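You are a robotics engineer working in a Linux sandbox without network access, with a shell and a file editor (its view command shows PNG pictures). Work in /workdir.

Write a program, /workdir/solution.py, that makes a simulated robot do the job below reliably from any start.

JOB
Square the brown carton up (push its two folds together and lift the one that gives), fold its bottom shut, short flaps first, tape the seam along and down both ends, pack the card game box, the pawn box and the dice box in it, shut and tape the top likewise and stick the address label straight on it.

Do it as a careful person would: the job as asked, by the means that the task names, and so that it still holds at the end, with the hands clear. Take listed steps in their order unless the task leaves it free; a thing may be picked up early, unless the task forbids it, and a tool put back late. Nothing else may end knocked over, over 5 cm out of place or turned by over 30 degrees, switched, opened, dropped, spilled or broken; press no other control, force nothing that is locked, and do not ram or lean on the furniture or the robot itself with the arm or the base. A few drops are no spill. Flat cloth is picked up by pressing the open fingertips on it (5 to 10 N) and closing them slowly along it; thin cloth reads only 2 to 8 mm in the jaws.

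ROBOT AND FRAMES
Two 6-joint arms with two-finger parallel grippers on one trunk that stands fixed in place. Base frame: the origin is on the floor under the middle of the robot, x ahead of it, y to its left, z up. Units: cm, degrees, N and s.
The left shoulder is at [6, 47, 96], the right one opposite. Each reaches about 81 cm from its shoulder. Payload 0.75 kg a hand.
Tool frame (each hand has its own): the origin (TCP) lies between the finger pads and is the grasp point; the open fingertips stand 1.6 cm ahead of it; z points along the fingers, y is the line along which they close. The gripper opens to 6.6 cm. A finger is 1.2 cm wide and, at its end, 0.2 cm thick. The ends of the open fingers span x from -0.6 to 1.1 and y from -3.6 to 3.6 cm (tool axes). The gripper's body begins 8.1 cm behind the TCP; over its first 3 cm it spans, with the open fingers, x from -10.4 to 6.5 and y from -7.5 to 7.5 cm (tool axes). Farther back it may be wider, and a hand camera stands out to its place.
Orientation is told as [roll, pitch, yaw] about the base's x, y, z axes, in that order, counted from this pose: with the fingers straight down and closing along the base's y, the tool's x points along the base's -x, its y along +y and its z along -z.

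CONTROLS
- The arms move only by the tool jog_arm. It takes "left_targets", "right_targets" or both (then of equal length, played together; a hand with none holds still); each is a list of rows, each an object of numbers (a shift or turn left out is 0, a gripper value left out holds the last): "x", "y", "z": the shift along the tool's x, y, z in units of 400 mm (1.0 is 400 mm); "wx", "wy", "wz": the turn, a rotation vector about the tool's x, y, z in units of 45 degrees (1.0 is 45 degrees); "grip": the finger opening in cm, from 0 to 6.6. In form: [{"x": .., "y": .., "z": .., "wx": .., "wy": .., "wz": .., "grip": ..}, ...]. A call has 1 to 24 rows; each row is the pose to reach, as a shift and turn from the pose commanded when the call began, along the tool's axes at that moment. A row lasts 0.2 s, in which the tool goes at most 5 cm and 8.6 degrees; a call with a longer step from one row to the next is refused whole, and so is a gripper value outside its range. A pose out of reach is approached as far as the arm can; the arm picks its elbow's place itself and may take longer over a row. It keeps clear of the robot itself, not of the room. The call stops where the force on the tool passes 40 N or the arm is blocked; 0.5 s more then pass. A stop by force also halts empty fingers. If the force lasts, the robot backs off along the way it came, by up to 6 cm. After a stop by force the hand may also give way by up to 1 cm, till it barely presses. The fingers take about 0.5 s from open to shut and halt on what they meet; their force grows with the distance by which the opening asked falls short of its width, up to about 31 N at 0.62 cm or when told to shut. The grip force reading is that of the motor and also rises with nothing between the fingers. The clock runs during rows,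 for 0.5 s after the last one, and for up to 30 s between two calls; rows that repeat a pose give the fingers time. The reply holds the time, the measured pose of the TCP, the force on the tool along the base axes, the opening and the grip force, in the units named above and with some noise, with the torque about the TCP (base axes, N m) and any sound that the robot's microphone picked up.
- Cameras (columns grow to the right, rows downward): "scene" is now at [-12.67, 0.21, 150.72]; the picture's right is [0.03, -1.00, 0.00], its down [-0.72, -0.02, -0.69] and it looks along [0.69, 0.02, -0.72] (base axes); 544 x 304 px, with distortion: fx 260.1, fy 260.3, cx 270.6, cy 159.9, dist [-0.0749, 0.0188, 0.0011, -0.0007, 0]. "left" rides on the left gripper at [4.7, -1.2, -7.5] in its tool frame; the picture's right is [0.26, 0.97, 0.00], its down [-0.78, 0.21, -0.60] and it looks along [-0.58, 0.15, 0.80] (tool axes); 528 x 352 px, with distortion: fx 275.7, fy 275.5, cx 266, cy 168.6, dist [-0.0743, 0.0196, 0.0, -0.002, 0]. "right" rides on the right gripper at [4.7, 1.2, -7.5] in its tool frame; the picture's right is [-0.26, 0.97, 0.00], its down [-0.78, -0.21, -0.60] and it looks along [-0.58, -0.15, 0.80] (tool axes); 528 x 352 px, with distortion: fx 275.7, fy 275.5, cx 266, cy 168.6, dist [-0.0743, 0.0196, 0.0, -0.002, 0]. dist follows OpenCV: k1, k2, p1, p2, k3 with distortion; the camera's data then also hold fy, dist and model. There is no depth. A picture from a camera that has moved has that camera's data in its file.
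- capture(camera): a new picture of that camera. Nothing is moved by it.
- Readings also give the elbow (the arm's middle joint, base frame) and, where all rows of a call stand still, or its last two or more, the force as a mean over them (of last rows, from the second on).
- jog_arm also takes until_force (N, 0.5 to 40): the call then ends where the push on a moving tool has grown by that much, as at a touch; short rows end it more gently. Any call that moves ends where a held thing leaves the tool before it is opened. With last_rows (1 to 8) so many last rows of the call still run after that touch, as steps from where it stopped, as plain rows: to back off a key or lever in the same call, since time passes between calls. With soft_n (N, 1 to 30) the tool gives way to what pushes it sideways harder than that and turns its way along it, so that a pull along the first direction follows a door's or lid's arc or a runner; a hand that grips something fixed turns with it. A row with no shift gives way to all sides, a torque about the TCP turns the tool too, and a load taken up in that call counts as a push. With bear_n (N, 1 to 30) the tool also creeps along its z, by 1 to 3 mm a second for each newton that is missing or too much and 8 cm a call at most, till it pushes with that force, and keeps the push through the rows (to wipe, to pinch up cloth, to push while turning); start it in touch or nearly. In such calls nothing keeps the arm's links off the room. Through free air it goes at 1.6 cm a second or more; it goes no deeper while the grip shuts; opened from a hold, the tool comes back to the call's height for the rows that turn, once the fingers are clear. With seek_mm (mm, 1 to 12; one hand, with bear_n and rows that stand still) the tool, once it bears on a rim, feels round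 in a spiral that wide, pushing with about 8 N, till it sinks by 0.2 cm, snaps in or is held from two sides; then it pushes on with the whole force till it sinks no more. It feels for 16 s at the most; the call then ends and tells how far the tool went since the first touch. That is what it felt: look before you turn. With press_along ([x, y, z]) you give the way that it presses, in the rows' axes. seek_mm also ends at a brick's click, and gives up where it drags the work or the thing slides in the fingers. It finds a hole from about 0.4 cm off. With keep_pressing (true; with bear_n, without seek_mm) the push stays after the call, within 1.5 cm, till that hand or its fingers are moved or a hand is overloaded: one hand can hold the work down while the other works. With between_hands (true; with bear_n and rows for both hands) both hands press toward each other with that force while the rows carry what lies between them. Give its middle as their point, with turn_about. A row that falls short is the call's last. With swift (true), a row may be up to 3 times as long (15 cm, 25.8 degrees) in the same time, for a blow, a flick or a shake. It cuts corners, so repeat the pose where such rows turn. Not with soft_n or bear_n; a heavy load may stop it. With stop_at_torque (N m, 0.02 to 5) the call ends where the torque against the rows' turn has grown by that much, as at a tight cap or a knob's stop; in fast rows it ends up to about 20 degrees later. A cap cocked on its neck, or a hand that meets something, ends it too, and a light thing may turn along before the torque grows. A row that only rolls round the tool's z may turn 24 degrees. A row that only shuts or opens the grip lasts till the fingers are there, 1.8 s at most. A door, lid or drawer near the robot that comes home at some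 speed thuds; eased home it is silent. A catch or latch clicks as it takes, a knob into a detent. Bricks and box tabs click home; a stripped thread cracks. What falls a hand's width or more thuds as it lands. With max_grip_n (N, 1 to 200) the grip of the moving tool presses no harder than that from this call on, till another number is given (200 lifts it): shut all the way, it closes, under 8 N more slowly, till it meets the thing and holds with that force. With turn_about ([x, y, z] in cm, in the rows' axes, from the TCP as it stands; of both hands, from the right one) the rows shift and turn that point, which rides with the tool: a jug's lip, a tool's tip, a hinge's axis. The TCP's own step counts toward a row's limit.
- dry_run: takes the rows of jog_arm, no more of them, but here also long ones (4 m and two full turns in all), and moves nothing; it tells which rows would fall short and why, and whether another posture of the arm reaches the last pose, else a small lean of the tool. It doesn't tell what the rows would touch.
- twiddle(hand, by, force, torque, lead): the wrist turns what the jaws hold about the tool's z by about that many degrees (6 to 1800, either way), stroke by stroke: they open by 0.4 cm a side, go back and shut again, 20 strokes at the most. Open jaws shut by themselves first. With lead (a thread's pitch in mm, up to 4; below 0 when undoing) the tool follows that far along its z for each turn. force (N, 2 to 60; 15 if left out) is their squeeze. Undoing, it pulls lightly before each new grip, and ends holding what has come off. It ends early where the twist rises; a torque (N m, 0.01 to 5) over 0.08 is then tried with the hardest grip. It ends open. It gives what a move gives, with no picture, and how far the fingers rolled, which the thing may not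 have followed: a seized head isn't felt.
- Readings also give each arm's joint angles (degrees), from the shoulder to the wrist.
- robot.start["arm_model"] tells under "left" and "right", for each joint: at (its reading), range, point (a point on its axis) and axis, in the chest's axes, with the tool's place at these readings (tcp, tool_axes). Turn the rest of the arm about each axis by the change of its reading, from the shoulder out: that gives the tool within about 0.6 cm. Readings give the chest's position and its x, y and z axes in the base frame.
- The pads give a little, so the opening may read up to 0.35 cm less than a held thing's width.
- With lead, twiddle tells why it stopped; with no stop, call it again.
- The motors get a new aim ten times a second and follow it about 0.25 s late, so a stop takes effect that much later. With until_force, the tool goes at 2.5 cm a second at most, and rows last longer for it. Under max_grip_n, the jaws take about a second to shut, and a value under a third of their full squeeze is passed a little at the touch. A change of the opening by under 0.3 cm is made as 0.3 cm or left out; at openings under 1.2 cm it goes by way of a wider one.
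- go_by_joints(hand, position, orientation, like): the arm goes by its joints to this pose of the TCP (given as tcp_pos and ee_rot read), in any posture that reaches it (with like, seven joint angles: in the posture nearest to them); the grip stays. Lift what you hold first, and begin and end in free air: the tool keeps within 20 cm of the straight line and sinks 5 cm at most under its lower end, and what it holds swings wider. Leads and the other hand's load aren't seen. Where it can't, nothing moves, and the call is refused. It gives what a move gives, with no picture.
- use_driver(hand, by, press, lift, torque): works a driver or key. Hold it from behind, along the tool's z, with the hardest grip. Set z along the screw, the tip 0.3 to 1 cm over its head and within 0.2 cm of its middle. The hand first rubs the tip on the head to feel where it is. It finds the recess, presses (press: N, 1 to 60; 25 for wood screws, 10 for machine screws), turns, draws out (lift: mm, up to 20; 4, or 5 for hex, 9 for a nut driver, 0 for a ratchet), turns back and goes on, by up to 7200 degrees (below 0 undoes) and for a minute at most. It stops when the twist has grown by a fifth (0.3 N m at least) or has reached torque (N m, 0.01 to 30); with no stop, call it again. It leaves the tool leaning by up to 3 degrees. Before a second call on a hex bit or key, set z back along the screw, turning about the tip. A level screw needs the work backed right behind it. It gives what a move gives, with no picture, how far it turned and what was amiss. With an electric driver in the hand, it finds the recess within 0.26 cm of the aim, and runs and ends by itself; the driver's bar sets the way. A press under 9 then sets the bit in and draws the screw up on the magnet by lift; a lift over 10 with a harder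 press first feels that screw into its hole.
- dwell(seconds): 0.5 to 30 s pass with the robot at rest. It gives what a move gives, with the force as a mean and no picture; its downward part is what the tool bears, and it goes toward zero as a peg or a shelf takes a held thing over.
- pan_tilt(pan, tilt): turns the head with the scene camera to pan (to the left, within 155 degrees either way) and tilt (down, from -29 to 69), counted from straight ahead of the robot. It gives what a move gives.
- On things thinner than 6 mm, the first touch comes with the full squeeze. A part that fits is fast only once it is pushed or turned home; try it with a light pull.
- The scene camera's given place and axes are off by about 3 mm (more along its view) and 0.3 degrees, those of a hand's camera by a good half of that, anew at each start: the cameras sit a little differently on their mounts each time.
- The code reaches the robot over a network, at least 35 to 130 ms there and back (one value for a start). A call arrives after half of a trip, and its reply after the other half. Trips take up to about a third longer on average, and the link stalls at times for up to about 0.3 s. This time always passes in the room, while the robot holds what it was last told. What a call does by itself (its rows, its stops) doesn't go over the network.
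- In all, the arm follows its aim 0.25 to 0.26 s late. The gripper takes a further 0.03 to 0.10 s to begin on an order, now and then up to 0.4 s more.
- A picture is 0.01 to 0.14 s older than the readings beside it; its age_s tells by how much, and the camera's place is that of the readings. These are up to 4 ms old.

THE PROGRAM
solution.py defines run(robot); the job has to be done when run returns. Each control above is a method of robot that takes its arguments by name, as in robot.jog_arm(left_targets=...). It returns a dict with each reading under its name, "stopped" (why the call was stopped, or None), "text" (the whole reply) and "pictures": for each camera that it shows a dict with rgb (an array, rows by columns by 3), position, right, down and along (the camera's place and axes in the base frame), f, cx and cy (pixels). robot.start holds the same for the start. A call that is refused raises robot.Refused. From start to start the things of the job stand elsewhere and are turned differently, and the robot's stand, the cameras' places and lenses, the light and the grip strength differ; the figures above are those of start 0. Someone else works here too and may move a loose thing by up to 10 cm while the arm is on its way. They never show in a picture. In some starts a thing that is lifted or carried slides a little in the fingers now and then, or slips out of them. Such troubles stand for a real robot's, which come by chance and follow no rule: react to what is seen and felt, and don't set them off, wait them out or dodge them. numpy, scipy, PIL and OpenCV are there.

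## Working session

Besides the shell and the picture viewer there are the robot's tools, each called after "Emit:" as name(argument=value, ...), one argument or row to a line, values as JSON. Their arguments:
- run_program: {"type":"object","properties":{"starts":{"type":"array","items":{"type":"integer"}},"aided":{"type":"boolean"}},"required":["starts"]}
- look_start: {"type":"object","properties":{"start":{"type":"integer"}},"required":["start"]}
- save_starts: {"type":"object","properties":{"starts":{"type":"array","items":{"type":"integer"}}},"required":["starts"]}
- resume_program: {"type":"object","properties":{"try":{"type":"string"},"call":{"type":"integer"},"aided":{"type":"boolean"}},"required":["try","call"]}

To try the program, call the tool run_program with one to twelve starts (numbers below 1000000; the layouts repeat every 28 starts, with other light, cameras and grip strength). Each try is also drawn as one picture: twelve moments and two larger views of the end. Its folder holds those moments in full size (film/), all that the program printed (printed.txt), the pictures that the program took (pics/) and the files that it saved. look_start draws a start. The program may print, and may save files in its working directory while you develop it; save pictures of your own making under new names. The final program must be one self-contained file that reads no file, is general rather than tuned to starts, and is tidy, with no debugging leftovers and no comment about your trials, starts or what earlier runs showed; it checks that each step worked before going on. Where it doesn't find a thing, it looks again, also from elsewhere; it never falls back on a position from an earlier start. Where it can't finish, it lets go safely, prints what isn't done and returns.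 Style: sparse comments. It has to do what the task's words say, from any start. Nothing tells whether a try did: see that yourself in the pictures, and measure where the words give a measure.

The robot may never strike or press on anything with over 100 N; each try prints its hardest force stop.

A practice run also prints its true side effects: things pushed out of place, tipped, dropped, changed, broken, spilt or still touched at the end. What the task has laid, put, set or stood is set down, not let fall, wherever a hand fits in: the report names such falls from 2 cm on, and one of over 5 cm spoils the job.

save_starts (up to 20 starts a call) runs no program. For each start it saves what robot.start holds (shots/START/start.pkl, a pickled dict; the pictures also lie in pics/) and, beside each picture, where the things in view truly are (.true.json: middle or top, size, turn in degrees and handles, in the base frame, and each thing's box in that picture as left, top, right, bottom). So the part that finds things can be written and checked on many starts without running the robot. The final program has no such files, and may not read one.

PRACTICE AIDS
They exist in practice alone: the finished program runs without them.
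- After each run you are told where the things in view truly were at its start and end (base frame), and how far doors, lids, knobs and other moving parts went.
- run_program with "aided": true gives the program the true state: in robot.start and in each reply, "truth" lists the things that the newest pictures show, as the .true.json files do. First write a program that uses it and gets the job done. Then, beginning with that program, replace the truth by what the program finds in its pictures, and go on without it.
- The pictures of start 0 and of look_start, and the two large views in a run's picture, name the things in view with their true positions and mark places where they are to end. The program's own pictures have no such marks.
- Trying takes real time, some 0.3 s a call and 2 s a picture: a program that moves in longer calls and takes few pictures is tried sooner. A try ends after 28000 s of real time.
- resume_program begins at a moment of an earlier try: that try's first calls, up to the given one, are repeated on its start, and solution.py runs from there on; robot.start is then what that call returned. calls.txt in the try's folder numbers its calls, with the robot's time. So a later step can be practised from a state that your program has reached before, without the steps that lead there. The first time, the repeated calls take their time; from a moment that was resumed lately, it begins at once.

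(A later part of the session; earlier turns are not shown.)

View /workdir/tmp/m.png

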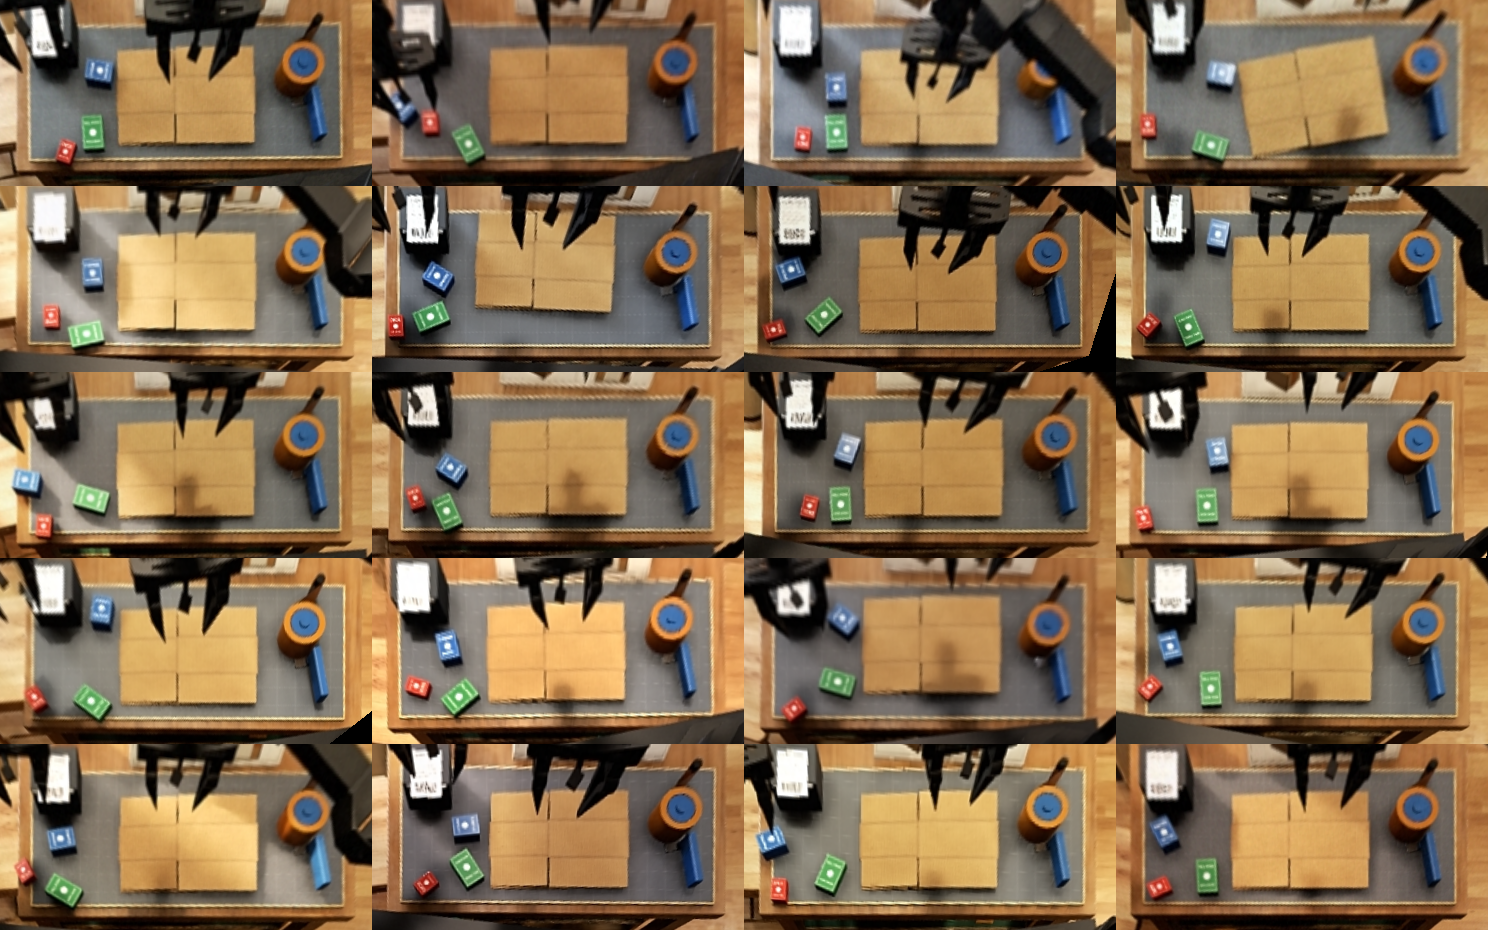

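```bash
cd /workdir && wc -l src/* && ls
```

```text
Run 057: fingertip ENDS are frictionless on walls (squeeze does not lift). Call 220 = bottom taped, gun back, hands free. Trying V-block corner grip with pad edges.
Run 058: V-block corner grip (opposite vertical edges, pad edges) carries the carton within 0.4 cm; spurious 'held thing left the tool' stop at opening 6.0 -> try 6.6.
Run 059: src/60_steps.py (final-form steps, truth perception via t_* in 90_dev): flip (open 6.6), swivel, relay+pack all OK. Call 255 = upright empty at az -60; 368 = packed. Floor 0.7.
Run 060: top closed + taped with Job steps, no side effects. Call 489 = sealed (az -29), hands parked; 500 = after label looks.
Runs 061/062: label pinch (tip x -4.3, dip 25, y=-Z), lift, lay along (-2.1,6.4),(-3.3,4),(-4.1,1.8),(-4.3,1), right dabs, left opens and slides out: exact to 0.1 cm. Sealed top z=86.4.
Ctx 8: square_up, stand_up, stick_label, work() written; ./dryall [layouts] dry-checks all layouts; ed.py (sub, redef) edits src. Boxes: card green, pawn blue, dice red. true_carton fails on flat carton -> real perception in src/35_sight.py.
  206 src/10_geom.py
  369 src/20_arm.py
   95 src/30_board.py
  101 src/35_sight.py
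   65 src/40_carton.py
  124 src/45_tape.py
  196 src/50_station.py
  448 src/60_steps.py
  154 src/90_dev.py
 1758 total
__pycache__
dev.py
dry.py
dryall
ed.py
exp
layouts.py
lg
lib.py
mk
mont.py
old
pics
rect.py
runs
see
shape.py
shots
solution.py
src
start0
t_cal.py
t_fit.py
t_fit2.py
t_grid.py
t_gun.py
tmp
```

```bash
cd /workdir && cat src/10_geom.py src/20_arm.py
```

```text
"""Squares a carton, tapes its bottom, packs it, tapes its top and labels it. Units: cm, degrees."""
import copy
import itertools
import re

import cv2
import numpy as np
from scipy.optimize import least_squares, minimize
from scipy.spatial.distance import cdist
from scipy.spatial.transform import Rotation

X, Y, Z = np.eye(3)
DOWN = np.diag([-1.0, 1.0, -1.0])
TABLE = 75.9


class Failed(Exception):
    pass


def vec(*a):
    return np.array(a, float)


def unit(v):
    return np.asarray(v, float) / np.linalg.norm(v)


def turn(w):
    return cv2.Rodrigues(np.radians(np.asarray(w, float)))[0]


def turn_of(R):
    return Rotation.from_matrix(R).as_rotvec(degrees=True)


def from_rpy(angles):
    return Rotation.from_euler('xyz', angles, degrees=True).as_matrix() @ DOWN


def to_rpy(R):
    return Rotation.from_matrix(R @ DOWN).as_euler('xyz', degrees=True)


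def aim(z, y):
    """Axes with this z and a y as near to the given one as can be."""
    z = unit(z)
    y = unit(y - z * (z @ y))
    return np.column_stack([np.cross(y, z), y, z])


def sind(a):
    return np.sin(np.radians(a))


def cosd(a):
    return np.cos(np.radians(a))


def wrap(a, period=360):
    return (a + period / 2) % period - period / 2


def heading(azimuth, dip=0):
    return vec(cosd(azimuth) * cosd(dip), sind(azimuth) * cosd(dip), -sind(dip))


def pointing(azimuth, dip):
    """Tool axes that point this way, with the fingers side by side and the camera underneath."""
    return aim(heading(azimuth, dip), heading(azimuth + 90))


class Pose:
    def __init__(self, p=(0, 0, 0), R=np.eye(3)):
        self.p, self.R = np.array(p, float), np.array(R, float)

    def __matmul__(self, other):
        if isinstance(other, Pose):
            return Pose(self.p + self.R @ other.p, self.R @ other.R)
        return self.p + np.asarray(other, float) @ self.R.T

    def inv(self):
        return Pose(-self.R.T @ self.p, self.R.T)

    def shifted(self, d):
        return Pose(self.p + d, self.R)

    def turned(self, w, about=None):
        about = self.p if about is None else about
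        return Pose(about + turn(w) @ (self.p - about), turn(w) @ self.R)

    def nudged(self, x):
        return Pose(self.p + x[3:6], turn(x[:3]) @ self.R)

    def minus(self, other):
        return np.r_[turn_of(self.R @ other.R.T), self.p - other.p]

    def toward(self, other, part):
        return self.nudged(other.minus(self) * part)

    @property
    def yaw(self):
        return np.degrees(np.arctan2(self.R[1, 0], self.R[0, 0]))


def flat_pose(x, y, yaw, z=TABLE):
    return Pose((x, y, z), turn(Z * yaw))


class Block:
    """A solid box between two corners given in its own frame."""

    def __init__(self, pose, low, high):
        self.pose, self.low, self.high = pose, vec(*low), vec(*high)

    def distance(self, points):
        local = (points - self.pose.p) @ self.pose.R
        out = np.maximum(self.low - local, local - self.high)
        return np.linalg.norm(np.maximum(out, 0), axis=-1) + np.minimum(out.max(-1), 0)

    def points(self, count=2):
        return self.pose @ np.array(list(itertools.product(*np.linspace(self.low, self.high, count).T)))


class Camera:
    def __init__(self, name, picture):
        self.name, self.image = name, np.asarray(picture['rgb'], np.float32)
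        axes = np.column_stack([picture[k] for k in ('right', 'down', 'along')])
        self.pose = Pose(picture['position'], Rotation.from_matrix(axes).as_matrix())
        self.f = vec(picture['f'], picture.get('fy', picture['f']))
        self.centre = vec(picture['cx'], picture['cy'])
        self.dist = np.array(picture.get('dist', np.zeros(5)), float)

    def at(self, pose):
        other = copy.copy(self)
        other.pose = pose
        return other

    def project(self, points):
        c = (points - self.pose.p) @ self.pose.R
        depth = np.maximum(c[..., 2], 1e-3)
        x, y = c[..., 0] / depth, c[..., 1] / depth
        k1, k2, p1, p2, k3 = self.dist
        r2 = np.minimum(x * x + y * y, 2.5)
        gain = 1 + r2 * (k1 + r2 * (k2 + r2 * k3))
        u = x * gain + 2 * p1 * x * y + p2 * (r2 + 2 * x * x)
        v = y * gain + 2 * p2 * x * y + p1 * (r2 + 2 * y * y)
        return np.clip(np.stack([u, v], -1) * self.f + self.centre, -3000, 3000)

    def rays(self, pixels):
        K = np.array([[self.f[0], 0, self.centre[0]], [0, self.f[1], self.centre[1]], [0, 0, 1]])
        flat = cv2.undistortPoints(np.asarray(pixels, float).reshape(-1, 1, 2), K, self.dist).reshape(-1, 2)
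        return np.c_[flat, np.ones(len(flat))] @ self.pose.R.T

    def on_level(self, pixels, z):
        rays = self.rays(pixels)
        return self.pose.p + rays * (z - self.pose.p[2]) / rays[:, 2:]

    def pixels(self, uv, image=None):
        """Values at these pixels; not a number outside the picture."""
        image = self.image if image is None else image
        uv = np.asarray(uv, np.float32)
        flat = uv.reshape(-1, 2)
        padded = np.resize(flat, (len(flat) // 1024 + 1, 1024, 2))
        out = cv2.remap(image, padded, None, cv2.INTER_LINEAR, borderMode=cv2.BORDER_CONSTANT,
                        borderValue=(np.nan,) * 4)
        return out.reshape(-1, *image.shape[2:])[:len(flat)].reshape(*uv.shape[:-1], *image.shape[2:])

    def sample(self, points, image=None):
        return self.pixels(self.project(points), image)

    def covered(self, solids):
        """The pixels of these convex solids, each given by its corners."""
        mask = np.zeros(self.image.shape[:2], np.uint8)
        for corners in solids:
            if ((corners - self.pose.p) @ self.pose.R[:, 2]).min() > 0.5:
                cv2.fillConvexPoly(mask, cv2.convexHull(np.round(self.project(corners)).astype(np.int32)), 1)
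        return mask > 0

    def across(self, points, tangents, reach, half=0.4):
        """Colour profiles across lines, in half pixels from their left to their right as seen."""
        uv = self.project(points)
        along = self.project(points + tangents * half) - uv
        normal = np.c_[-along[:, 1], along[:, 0]] / (np.linalg.norm(along, axis=1, keepdims=True) + 1e-9)
        steps = np.arange(-reach, reach + 0.01, 0.5)[None, :, None] * normal[:, None]
        profiles = sum(self.pixels((uv + k * along)[:, None] + steps) for k in (-1, -0.5, 0, 0.5, 1)) / 5
        return uv, normal, profiles


def peaks(response):
    """Offset (pixels from the middle) and height of each profile's best inner peak."""
    response = np.nan_to_num(response)
    rows, best = np.arange(len(response)), response.argmax(1)
    inner = np.clip(best, 1, response.shape[1] - 2)
    a, b, c = (response[rows, inner + k] for k in (-1, 0, 1))
    fine = np.clip(0.5 * (a - c) / (a - 2 * b + c - 1e-9), -0.5, 0.5)
    return (inner + fine - (response.shape[1] - 1) / 2) / 2, np.where(best == inner, b, 0)


def saturation(rgb):
    return (rgb.max(-1) - rgb.min(-1)) / (rgb.max(-1) + 5)


def tip(p, R, at=(0, 0, 1.6)):
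    """The tool pose that puts the fingertips, or another point of the tool, at p."""
    return Pose(np.asarray(p, float) - R @ np.asarray(at, float), R)


JOINTS = [0, 1, 3, 4, 5, 6]
# Degrees by which a joint trails: by friction alone, and per kg m of load by friction and by giving way.
LAG = vec(0.17, 0.27, 0.25, 0.22, 0.18, 0.28)
LOAD_LAG = vec(0.0, 0.8, 0.7, 2.0, 1.0, 1.0)
SAG = vec(3.0, 1.35, 1.35, 4.0, 3.0, 4.0)
STIFFNESS = vec(1.05, 4.6, 4.0, 0.6, 1.1, 0.18)  # N m per degree
MOST_STRAIN = vec(3.0, 0.0, 0.0, 2.0, 1.2, 1.0)
# Joint offsets, then the camera's turn and shift on its mount, then the shift of the arm's foot.
CALIBRATION_SPREAD = np.r_[[2.5] * 6, [0.2] * 3, [0.2] * 3, 0.7, 0.7, 0.15]
# Corners of the gripper's rail, of the housing opposite its camera, and of that camera.
HAND = np.vstack([list(itertools.product(*sides)) for sides in (
    ((-2.5, 2.5), np.linspace(-7.6, 7.6, 7), (-10.3, -7.6)),
    ((-11.5, -9, -6.5), (-3, 0, 3), (-14, -9.5)),
    ((4.5, 6.4), (-2.5, 0, 2.5), (-9.5, -7.3)))])


def finger_points(opening, side, spare=0.0):
    return np.array([(x * (0.55 + 0.34 * back + spare), side * (opening / 2 + y), 1.6 - back + spare) for x in (-1, 1)
                     for back in (0, 1.3, 2.6, 4.4, 6.6) for y in (0.07 * back - spare, 0.2 + 0.39 * back + spare)])


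def hand_points(opening):
    return np.vstack([HAND, finger_points(opening, -1)[1::2], finger_points(opening, 1)[1::2]])


class Arm:
    """Kinematics of one arm, with what pictures of the board have told about its errors."""

    def __init__(self, name, start):
        model, chest = start['arm_model'][name], np.array(start['chest position'], float)
        self.name, self.side = name, 1 if name == 'left' else -1
        self.home = np.array(model['at'])[JOINTS]
        self.limits = np.array(model['range'])[JOINTS]
        self.points = np.array(model['point'])[JOINTS] + chest
        self.axes = np.array([unit(model['axis'][j]) for j in JOINTS])
        self.tool = Pose(model['tcp'] + chest, Rotation.from_matrix(np.array(model['tool_axes']).T).as_matrix())
        self.errors = np.zeros(len(CALIBRATION_SPREAD))
        self.doubt = np.diag(CALIBRATION_SPREAD ** 2)
        self.load, self.contact = (0.0, np.zeros(3)), Z
        self.trim = np.zeros(6)
        self.read(start)
        self.mount = self.reading.inv() @ Camera(name, start['pictures'][name]).pose
        self.cargo = np.zeros((0, 3))
        self.restart()

    def read(self, reply):
        self.reading = Pose(reply[self.name + '_tcp_pos'], from_rpy(reply[self.name + '_ee_rot']))
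        self.joints = np.array(reply[self.name + '_joint angles'])[JOINTS]
        self.force = np.array(reply[self.name + '_ft_force'])
        self.opening = reply[self.name + '_gripper_width']

    def restart(self, command=None):
        self.command, self.adrift = command or self.reading, command is None
        self.goal, self.goal_joints = self.pose, self.joints + self.errors[:6]
        self.lead, self.push, self.strain = np.zeros(6), np.zeros(3), np.zeros(6)

    def chain(self, q):
        R, t, points, axes = np.eye(3), np.zeros(3), [], []
        for point, axis, angle in zip(self.points, self.axes, q - self.home):
            points.append(R @ point + t)
            axes.append(R @ axis)
            step = turn(axis * angle)
            t, R = t + R @ (point - step @ point), R @ step
        return Pose(t, R) @ self.tool, np.array(points), np.array(axes)

    @property
    def bounds(self):
        return self.limits.T + self.errors[:6] + [[2], [-2]]

    def solve(self, pose, q, rounds=30, free_wrist=False):
        """True joint angles near q for this pose, and how far they miss it."""
        pose = pose.shifted(-self.errors[12:])
        low, high = self.bounds + free_wrist * np.outer([-999, 999], [0, 0, 0, 1, 1, 1])
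        for _ in range(rounds):
            now, points, axes = self.chain(q)
            miss = np.r_[pose.p - now.p, 20 * cv2.Rodrigues(pose.R @ now.R.T)[0].ravel()]
            if np.linalg.norm(miss) < 0.01:
                break
            J = np.vstack([np.cross(axes, now.p - points).T, 20 * axes.T])
            step = np.degrees(J.T @ np.linalg.solve(J @ J.T + 0.3 * np.eye(6), miss))
            q = np.clip(q + step / max(1, np.abs(step).max() / 20), low, high)
        return q, np.linalg.norm(miss)

    def postures(self, pose):
        """The joint angles for this pose with the wrist bent either way."""
        wrist = pose @ (-20 * Z) - self.points[1]
        if np.linalg.norm(wrist) > 62:
            return []
        seed = vec(-self.side * np.degrees(np.arctan2(wrist[1], wrist[0])), 10, 90, 0, 60, 0)
        q, miss = self.solve(pose, seed, rounds=80, free_wrist=True)
        both = [wrap(q), wrap(q * [1, 1, 1, 1, -1, 1] + [0, 0, 0, 180, 0, 180])]
        return [q for q, miss in (self.solve(pose, q) for q in both) if miss < 0.3]

    def follow(self, q, poses):
        """Joint angles along straight legs through the poses; None if out of reach or if the wrist would whirl."""
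        track = [q]
        for a, b in zip(poses, poses[1:]):
            gap = b.minus(a)
            count = int(max(np.linalg.norm(gap[:3]) / 8, np.linalg.norm(gap[3:]) / 3)) + 1
            for i in range(count):
                q, miss = self.solve(a.toward(b, (i + 1) / count), q)
                if miss > 0.5 or np.abs(q - track[-1]).max() > 25:
                    return None
                track.append(q)
        return np.array(track)

    def best_track(self, poses):
        """The easiest way through the poses from any posture, with its cost."""
        tracks = [t for t in (self.follow(q, poses) for q in self.postures(poses[0])) if t is not None]
        costs = [np.abs(np.diff(t, axis=0)).max(initial=0) + np.abs(t[0] - self.goal_joints).max() / 20
                 + np.maximum(15 - np.minimum(t - self.bounds[0], self.bounds[1] - t), 0).max() for t in tracks]
        return (tracks[np.argmin(costs)], min(costs)) if tracks else (None, np.inf)

    def either_way(self, poses):
        """These poses or the same with the hand rolled half round, whichever is easier."""
        rolled = [pose @ Pose(R=turn(180 * Z)) for pose in poses]
        return min(poses, rolled, key=lambda way: self.best_track(way)[1])

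    def hull(self, q):
        """Balls that cover the arm, the hand and what it holds: middles and radii."""
        tool, points, _ = self.chain(q)
        wrist = tool @ (-20 * Z)
        links = np.vstack([np.linspace(points[1], points[2], 5), np.linspace(points[2], wrist, 9),
                           np.linspace(wrist, tool @ (-13 * Z), 3)])
        hand = tool @ np.vstack([hand_points(self.opening), self.cargo])
        return np.vstack([links, hand]) + self.errors[12:], np.r_[[3.8] * len(links), [0] * len(hand)]

    def true_pose(self, errors):
        change = self.chain(self.joints + errors[:6])[0].minus(self.chain(self.joints)[0])
        return self.reading.nudged(change).shifted(errors[12:])

    @property
    def pose(self):
        return self.true_pose(self.errors)

    @property
    def eye(self):
        return self.mount.nudged(self.errors[6:12])

    def camera_pose(self, errors=None):
        errors = self.errors if errors is None else errors
        return self.true_pose(errors) @ self.mount.nudged(errors[6:12])

    def learn(self, seen, spread):
        """Kalman update with a camera pose measured on the board."""
        noise = spread + np.diag(np.repeat([0.15, 0.08], 3) ** 2)
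        errors = self.errors.copy()
        for _ in range(2):
            guess = self.camera_pose(errors)
            H = np.array([self.camera_pose(errors + 0.1 * e).minus(guess) * 10 for e in np.eye(len(errors))]).T
            gain = self.doubt @ H.T @ np.linalg.inv(H @ self.doubt @ H.T + noise)
            errors = self.errors + gain @ (seen.minus(guess) + H @ (errors - self.errors))
        change = errors - self.errors
        self.errors, self.doubt = errors, self.doubt - gain @ H @ self.doubt
        self.goal_joints = self.goal_joints + change[:6]
        self.goal = self.chain(self.goal_joints)[0].shifted(errors[12:])

    def levers(self, q):
        tool, points, axes = self.chain(q)
        return np.cross(axes, tool @ self.contact - points) / 100

    def torques(self, q):
        """What the weight of the arm and its load puts on each joint (kg m)."""
        tool, points, axes = self.chain(q)
        masses = ((0.8, 0.35 * points[1] + 0.65 * points[2], 2), (0.75, (points[2] + tool @ (-20 * Z)) / 2, 3),
                  (0.8, tool @ (-11 * Z), 6), (self.load[0], tool @ self.load[1], 6))
        return sum(mass * np.cross(axes, at - points)[:, 2] * (np.arange(6) < joints) for mass, at, joints in masses) / -100

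    def twist(self):
        """The torque (N m) that the hand exerts about its own axis, from how far that joint trails."""
        ahead = self.solve(self.command.shifted(self.errors[12:]), self.joints)[0]
        return STIFFNESS[5] * (ahead[5] - self.joints[5])

    def needed_strain(self):
        """How far to lead the soft joints so that they stop giving way to the present load."""
        miss = self.goal_joints - self.joints - self.errors[:6]
        return np.clip(self.strain + 0.8 * miss, -MOST_STRAIN, MOST_STRAIN)

    def plan(self, poses, push, strain, ramp):
        """For each pose the push (N), the joint angles, the side of their friction, and the pose to command."""
        q, lead, steps = self.goal_joints, self.lead, []
        efforts = np.linspace(np.r_[self.push, self.strain], np.r_[push, strain], ramp + 1)
        for k, pose in enumerate(poses):
            push, strain = np.split(efforts[min(k + 1, ramp)], [3])
            after, miss = self.solve(pose, q)
            if miss > 1.5:
                raise Failed(f'the {self.name} hand cannot reach {np.round(pose.p)}')
            torques = self.torques(after)
            q, lead = after, np.clip(lead + 6 * (after - q), -1, 1)
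            ahead = lead * (LAG + LOAD_LAG * np.abs(torques)) - SAG * torques + self.trim
            ahead = ahead + self.levers(q) @ push / STIFFNESS + strain
            steps.append((pose, push, strain, q, lead, self.chain(q - self.errors[:6] + ahead)[0]))
        return steps

    def row(self, command, grip):
        local = self.command.inv() @ command
        values = np.r_[local.p / 40, turn_of(local.R) / 45]
        row = dict(zip(('x', 'y', 'z', 'wx', 'wy', 'wz'), map(float, values)))
        return row if grip is None else dict(row, grip=float(grip))


def short_steps(plans):
    """Splits the steps whose commands lie farther apart than a row may go."""
    short, last = {arm: [] for arm in plans}, {arm: arm.command for arm in plans}
    for steps in zip(*plans.values()):
        gaps = [step[-1].minus(last[arm]) for arm, step in zip(plans, steps)]
        count = int(max(max(np.linalg.norm(g[:3]) / 8.4, np.linalg.norm(g[3:]) / 4.8) for g in gaps)) + 1
        for arm, step in zip(plans, steps):
            short[arm] += [(*step[:-1], last[arm].toward(step[-1], (i + 1) / count)) for i in range(count)]
            last[arm] = step[-1]
    return short


class Body:
    """Both arms and the cameras, moved along paths of true poses."""

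    def __init__(self, robot):
        self.robot = robot
        self.left, self.right = Arm('left', robot.start), Arm('right', robot.start)
        self.arms, self.sounds = (self.left, self.right), ''
        self.things = {'table': Block(Pose(), (0, -99, 0), (150, 99, TABLE)),
                       'stand': Block(Pose(), (-40, -60, 0), (21, 60, 83.5))}

    def take(self, reply):
        self.left.read(reply)
        self.right.read(reply)
        self.sounds += str(reply.get('heard') or '')
        return reply

    def heard(self, sound):
        """Whether this sound has come since the last time of asking."""
        found, self.sounds = sound in self.sounds, self.sounds.replace(sound, '')
        return found

    def drive(self, paths, speed=15.0, grip=None, push=None, firm=False, spin=32.0, **options):
        """Plays {arm: poses} together at this speed (cm/s), each hand pushing with the force given for it."""
        fine, ramp = {arm: [arm.goal] for arm in paths}, 0
        pushes = {arm: np.zeros(3) if push is None else push.get(arm, np.zeros(3)) for arm in paths}
        change = max(np.linalg.norm(pushes[arm] - arm.push) for arm in paths)
        for k in range(max(map(len, paths.values()))):
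            legs = {arm: (fine[arm][-1], poses[min(k, len(poses) - 1)]) for arm, poses in paths.items()}
            gaps = [b.minus(a) for a, b in legs.values()]
            count = max(max(np.linalg.norm(g[3:]) / speed, np.linalg.norm(g[:3]) / spin) for g in gaps)
            count = max(1, int(np.ceil(max(count / 0.2, 0 if k else change / 2.5) - 1e-6)))
            ramp = ramp or count
            for arm, (a, b) in legs.items():
                fine[arm] += [a.toward(b, (i + 1) / count) for i in range(count)]
        plans = {arm: arm.plan(poses[1:], pushes[arm], arm.needed_strain() * firm, ramp) for arm, poses in fine.items()}
        self.play(plans, grip if isinstance(grip, dict) else dict.fromkeys(paths, grip), options)

    def play(self, plans, grips, options):
        losses = 0
        while any(plans.values()):
            plans = short_steps(plans)
            rows = {arm.name + '_targets': [arm.row(step[-1], grips.get(arm)) for step in steps[:24]]
                    for arm, steps in plans.items()}
            stopped = self.take(self.robot.jog_arm(**rows, **options))['stopped']
            if not stopped:
                for arm, steps in plans.items():
                    arm.goal, arm.push, arm.strain, arm.goal_joints, arm.lead, arm.command = steps[:24][-1]
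                plans = {arm: steps[24:] for arm, steps in plans.items()}
                continue
            for arm in plans:
                arm.restart()
            # A pad that comes off the card also counts as a thing lost; the steps check their own grip.
            row, losses = re.search(r'row (\d+).*left the tool', stopped), losses + 1
            if not row or losses > 5:
                raise Failed(stopped)
            plans = {arm: steps[int(row[1]) - 1:] for arm, steps in plans.items()}

    def move(self, arm, *poses, **options):
        self.drive({arm: poses}, **options)

    def glide(self, arm, *stops):
        """Moves gently through these joint angles."""
        stops = [arm.goal_joints, *stops]
        track = np.vstack([np.linspace(a, b, int(np.abs(b - a).max() / 24) + 2)[1:] for a, b in zip(stops, stops[1:])])
        self.move(arm, *(arm.chain(q)[0].shifted(arm.errors[12:]) for q in track), spin=41)

    def settle(self, *arms, within=0.2, tries=2):
        """Trims the command until the readings are at the goal; for free air only."""
        for _ in range(tries):
            misses = {arm: arm.goal.minus(arm.pose) for arm in arms}
            off = [arm for arm, m in misses.items() if np.linalg.norm(m * np.repeat([0.2, 1], 3)) > within]
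            if not off:
                return
            for arm in off:
                miss = arm.goal_joints - arm.joints - arm.errors[:6]
                miss[np.abs(miss) < 0.12] = 0
                arm.trim = np.clip(arm.trim + 0.7 * miss * (np.abs(arm.lead) == 1), -1.5, 1.5)
                arm.lead = np.where(miss == 0, arm.lead, np.sign(miss))
            self.drive({arm: [arm.goal] for arm in off})

    def grip(self, arm, opening, force=200):
        rows = {arm.name + '_targets': [arm.row(arm.command, opening)] * 2}
        if self.take(self.robot.jog_arm(**rows, max_grip_n=force))['stopped']:
            arm.restart()

    def room(self, arm, track, ignore=()):
        """For each set of joint angles, the least distance between this arm and anything else."""
        other = self.left if arm is self.right else self.right
        others, reach = other.hull(other.goal_joints)
        blocks = [block for name, block in self.things.items() if name not in ignore]
        return np.array([min((cdist(points, others) - reach - radii[:, None]).min() - 1,
                             *((block.distance(points) - radii).min() for block in blocks))
                         for points, radii in map(arm.hull, track)])

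    def effort(self, arm, poses, *touched):
        """How awkward and how cramped it is for this arm to follow the poses."""
        track, cost = arm.best_track(poses)
        return cost if track is None else cost + 8 * max(0, 2.5 - self.room(arm, track, ('table', *touched)).min())

    def jump(self, arm, q, splits=3):
        """Goes by the joints, which also makes the commanded pose known."""
        aimed = np.clip(q - arm.errors[:6] - SAG * arm.torques(q), *(arm.limits + [0.5, -0.5]).T)
        command = arm.chain(aimed)[0]
        try:
            reply = self.robot.go_by_joints(hand=arm.name, position=command.p.tolist(),
                                            orientation=to_rpy(command.R).tolist(), like=np.insert(aimed, 2, 0).tolist())
        except self.robot.Refused as refusal:
            if not splits:
                raise Failed(f'the {arm.name} arm would not move: {refusal}')
            self.jump(arm, (arm.goal_joints + q) / 2, splits - 1)
            return self.jump(arm, q, splits - 1)
        stopped = self.take(reply)['stopped']
        arm.restart(None if stopped else command)
        arm.trim = np.zeros(6)
        if stopped:
            raise Failed(f'the {arm.name} arm was stopped: {stopped}')

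    def travel(self, arm, goal):
        """Goes to these joint angles, over and around what is in the way."""
        start, chance = arm.goal_joints, np.random.default_rng(0)
        up, out = vec(0, -12, 0, 0, 0, 0), vec(-15, 0, 0, 0, 0, 0)
        routes = [[]] + [[start + a * up + c * out, goal + b * up + c * out]
                         for c in (0, 1, 3) for a, b in ((1, 1), (2, 2), (3, 3), (1, 3), (3, 1))]
        routes += [[start + up, (start + goal) / 2 + 2 * up + chance.normal(0, 30, 6), goal + up] for _ in range(30)]
        ends = self.room(arm, [start, goal]).min()
        best = (-np.inf, None)
        for route in routes:
            stops = [start, *np.clip(np.reshape(route, (-1, 6)), *arm.bounds), goal]
            legs = [np.linspace(a, b, int(np.abs(b - a) @ (1, 1, 0.8, 0.4, 0.4, 0.2) / 4) + 2)
                    for a, b in zip(stops, stops[1:])]
            best = max(best, (self.room(arm, np.vstack(legs)).min(), stops), key=lambda choice: choice[0])
            if best[0] > min(3.5, ends - 0.2):
                break
        if best[0] < min(1.0, ends - 0.5):
            raise Failed(f'the {arm.name} arm found no free way')
        for q in best[1][1:]:
            self.jump(arm, q)

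    def reach(self, arm, pose, then=(), **options):
        """Goes through free air to the pose, in a posture from which the further poses can be followed."""
        track, _ = arm.best_track([pose, *then])
        if track is None:
            raise Failed(f'the {arm.name} arm has no posture for the work at {np.round(pose.p)}')
        straight = arm.follow(arm.goal_joints, [arm.goal, pose])
        direct = straight is not None and np.abs(straight[-1] - track[0]).max() < 20 and not arm.adrift
        if direct:
            room = self.room(arm, straight)
            direct = room.min() > min(2.5, room[0] - 0.2, room[-1] - 0.2) and np.abs(np.diff(straight, axis=0)).max() < 16
        if not direct:
            self.travel(arm, track[0])
        self.move(arm, pose, **{'speed': 20, 'spin': 40, **options})

    def picture(self, name):
        return Camera(name, self.robot.capture(camera=name)['pictures'][name])
```

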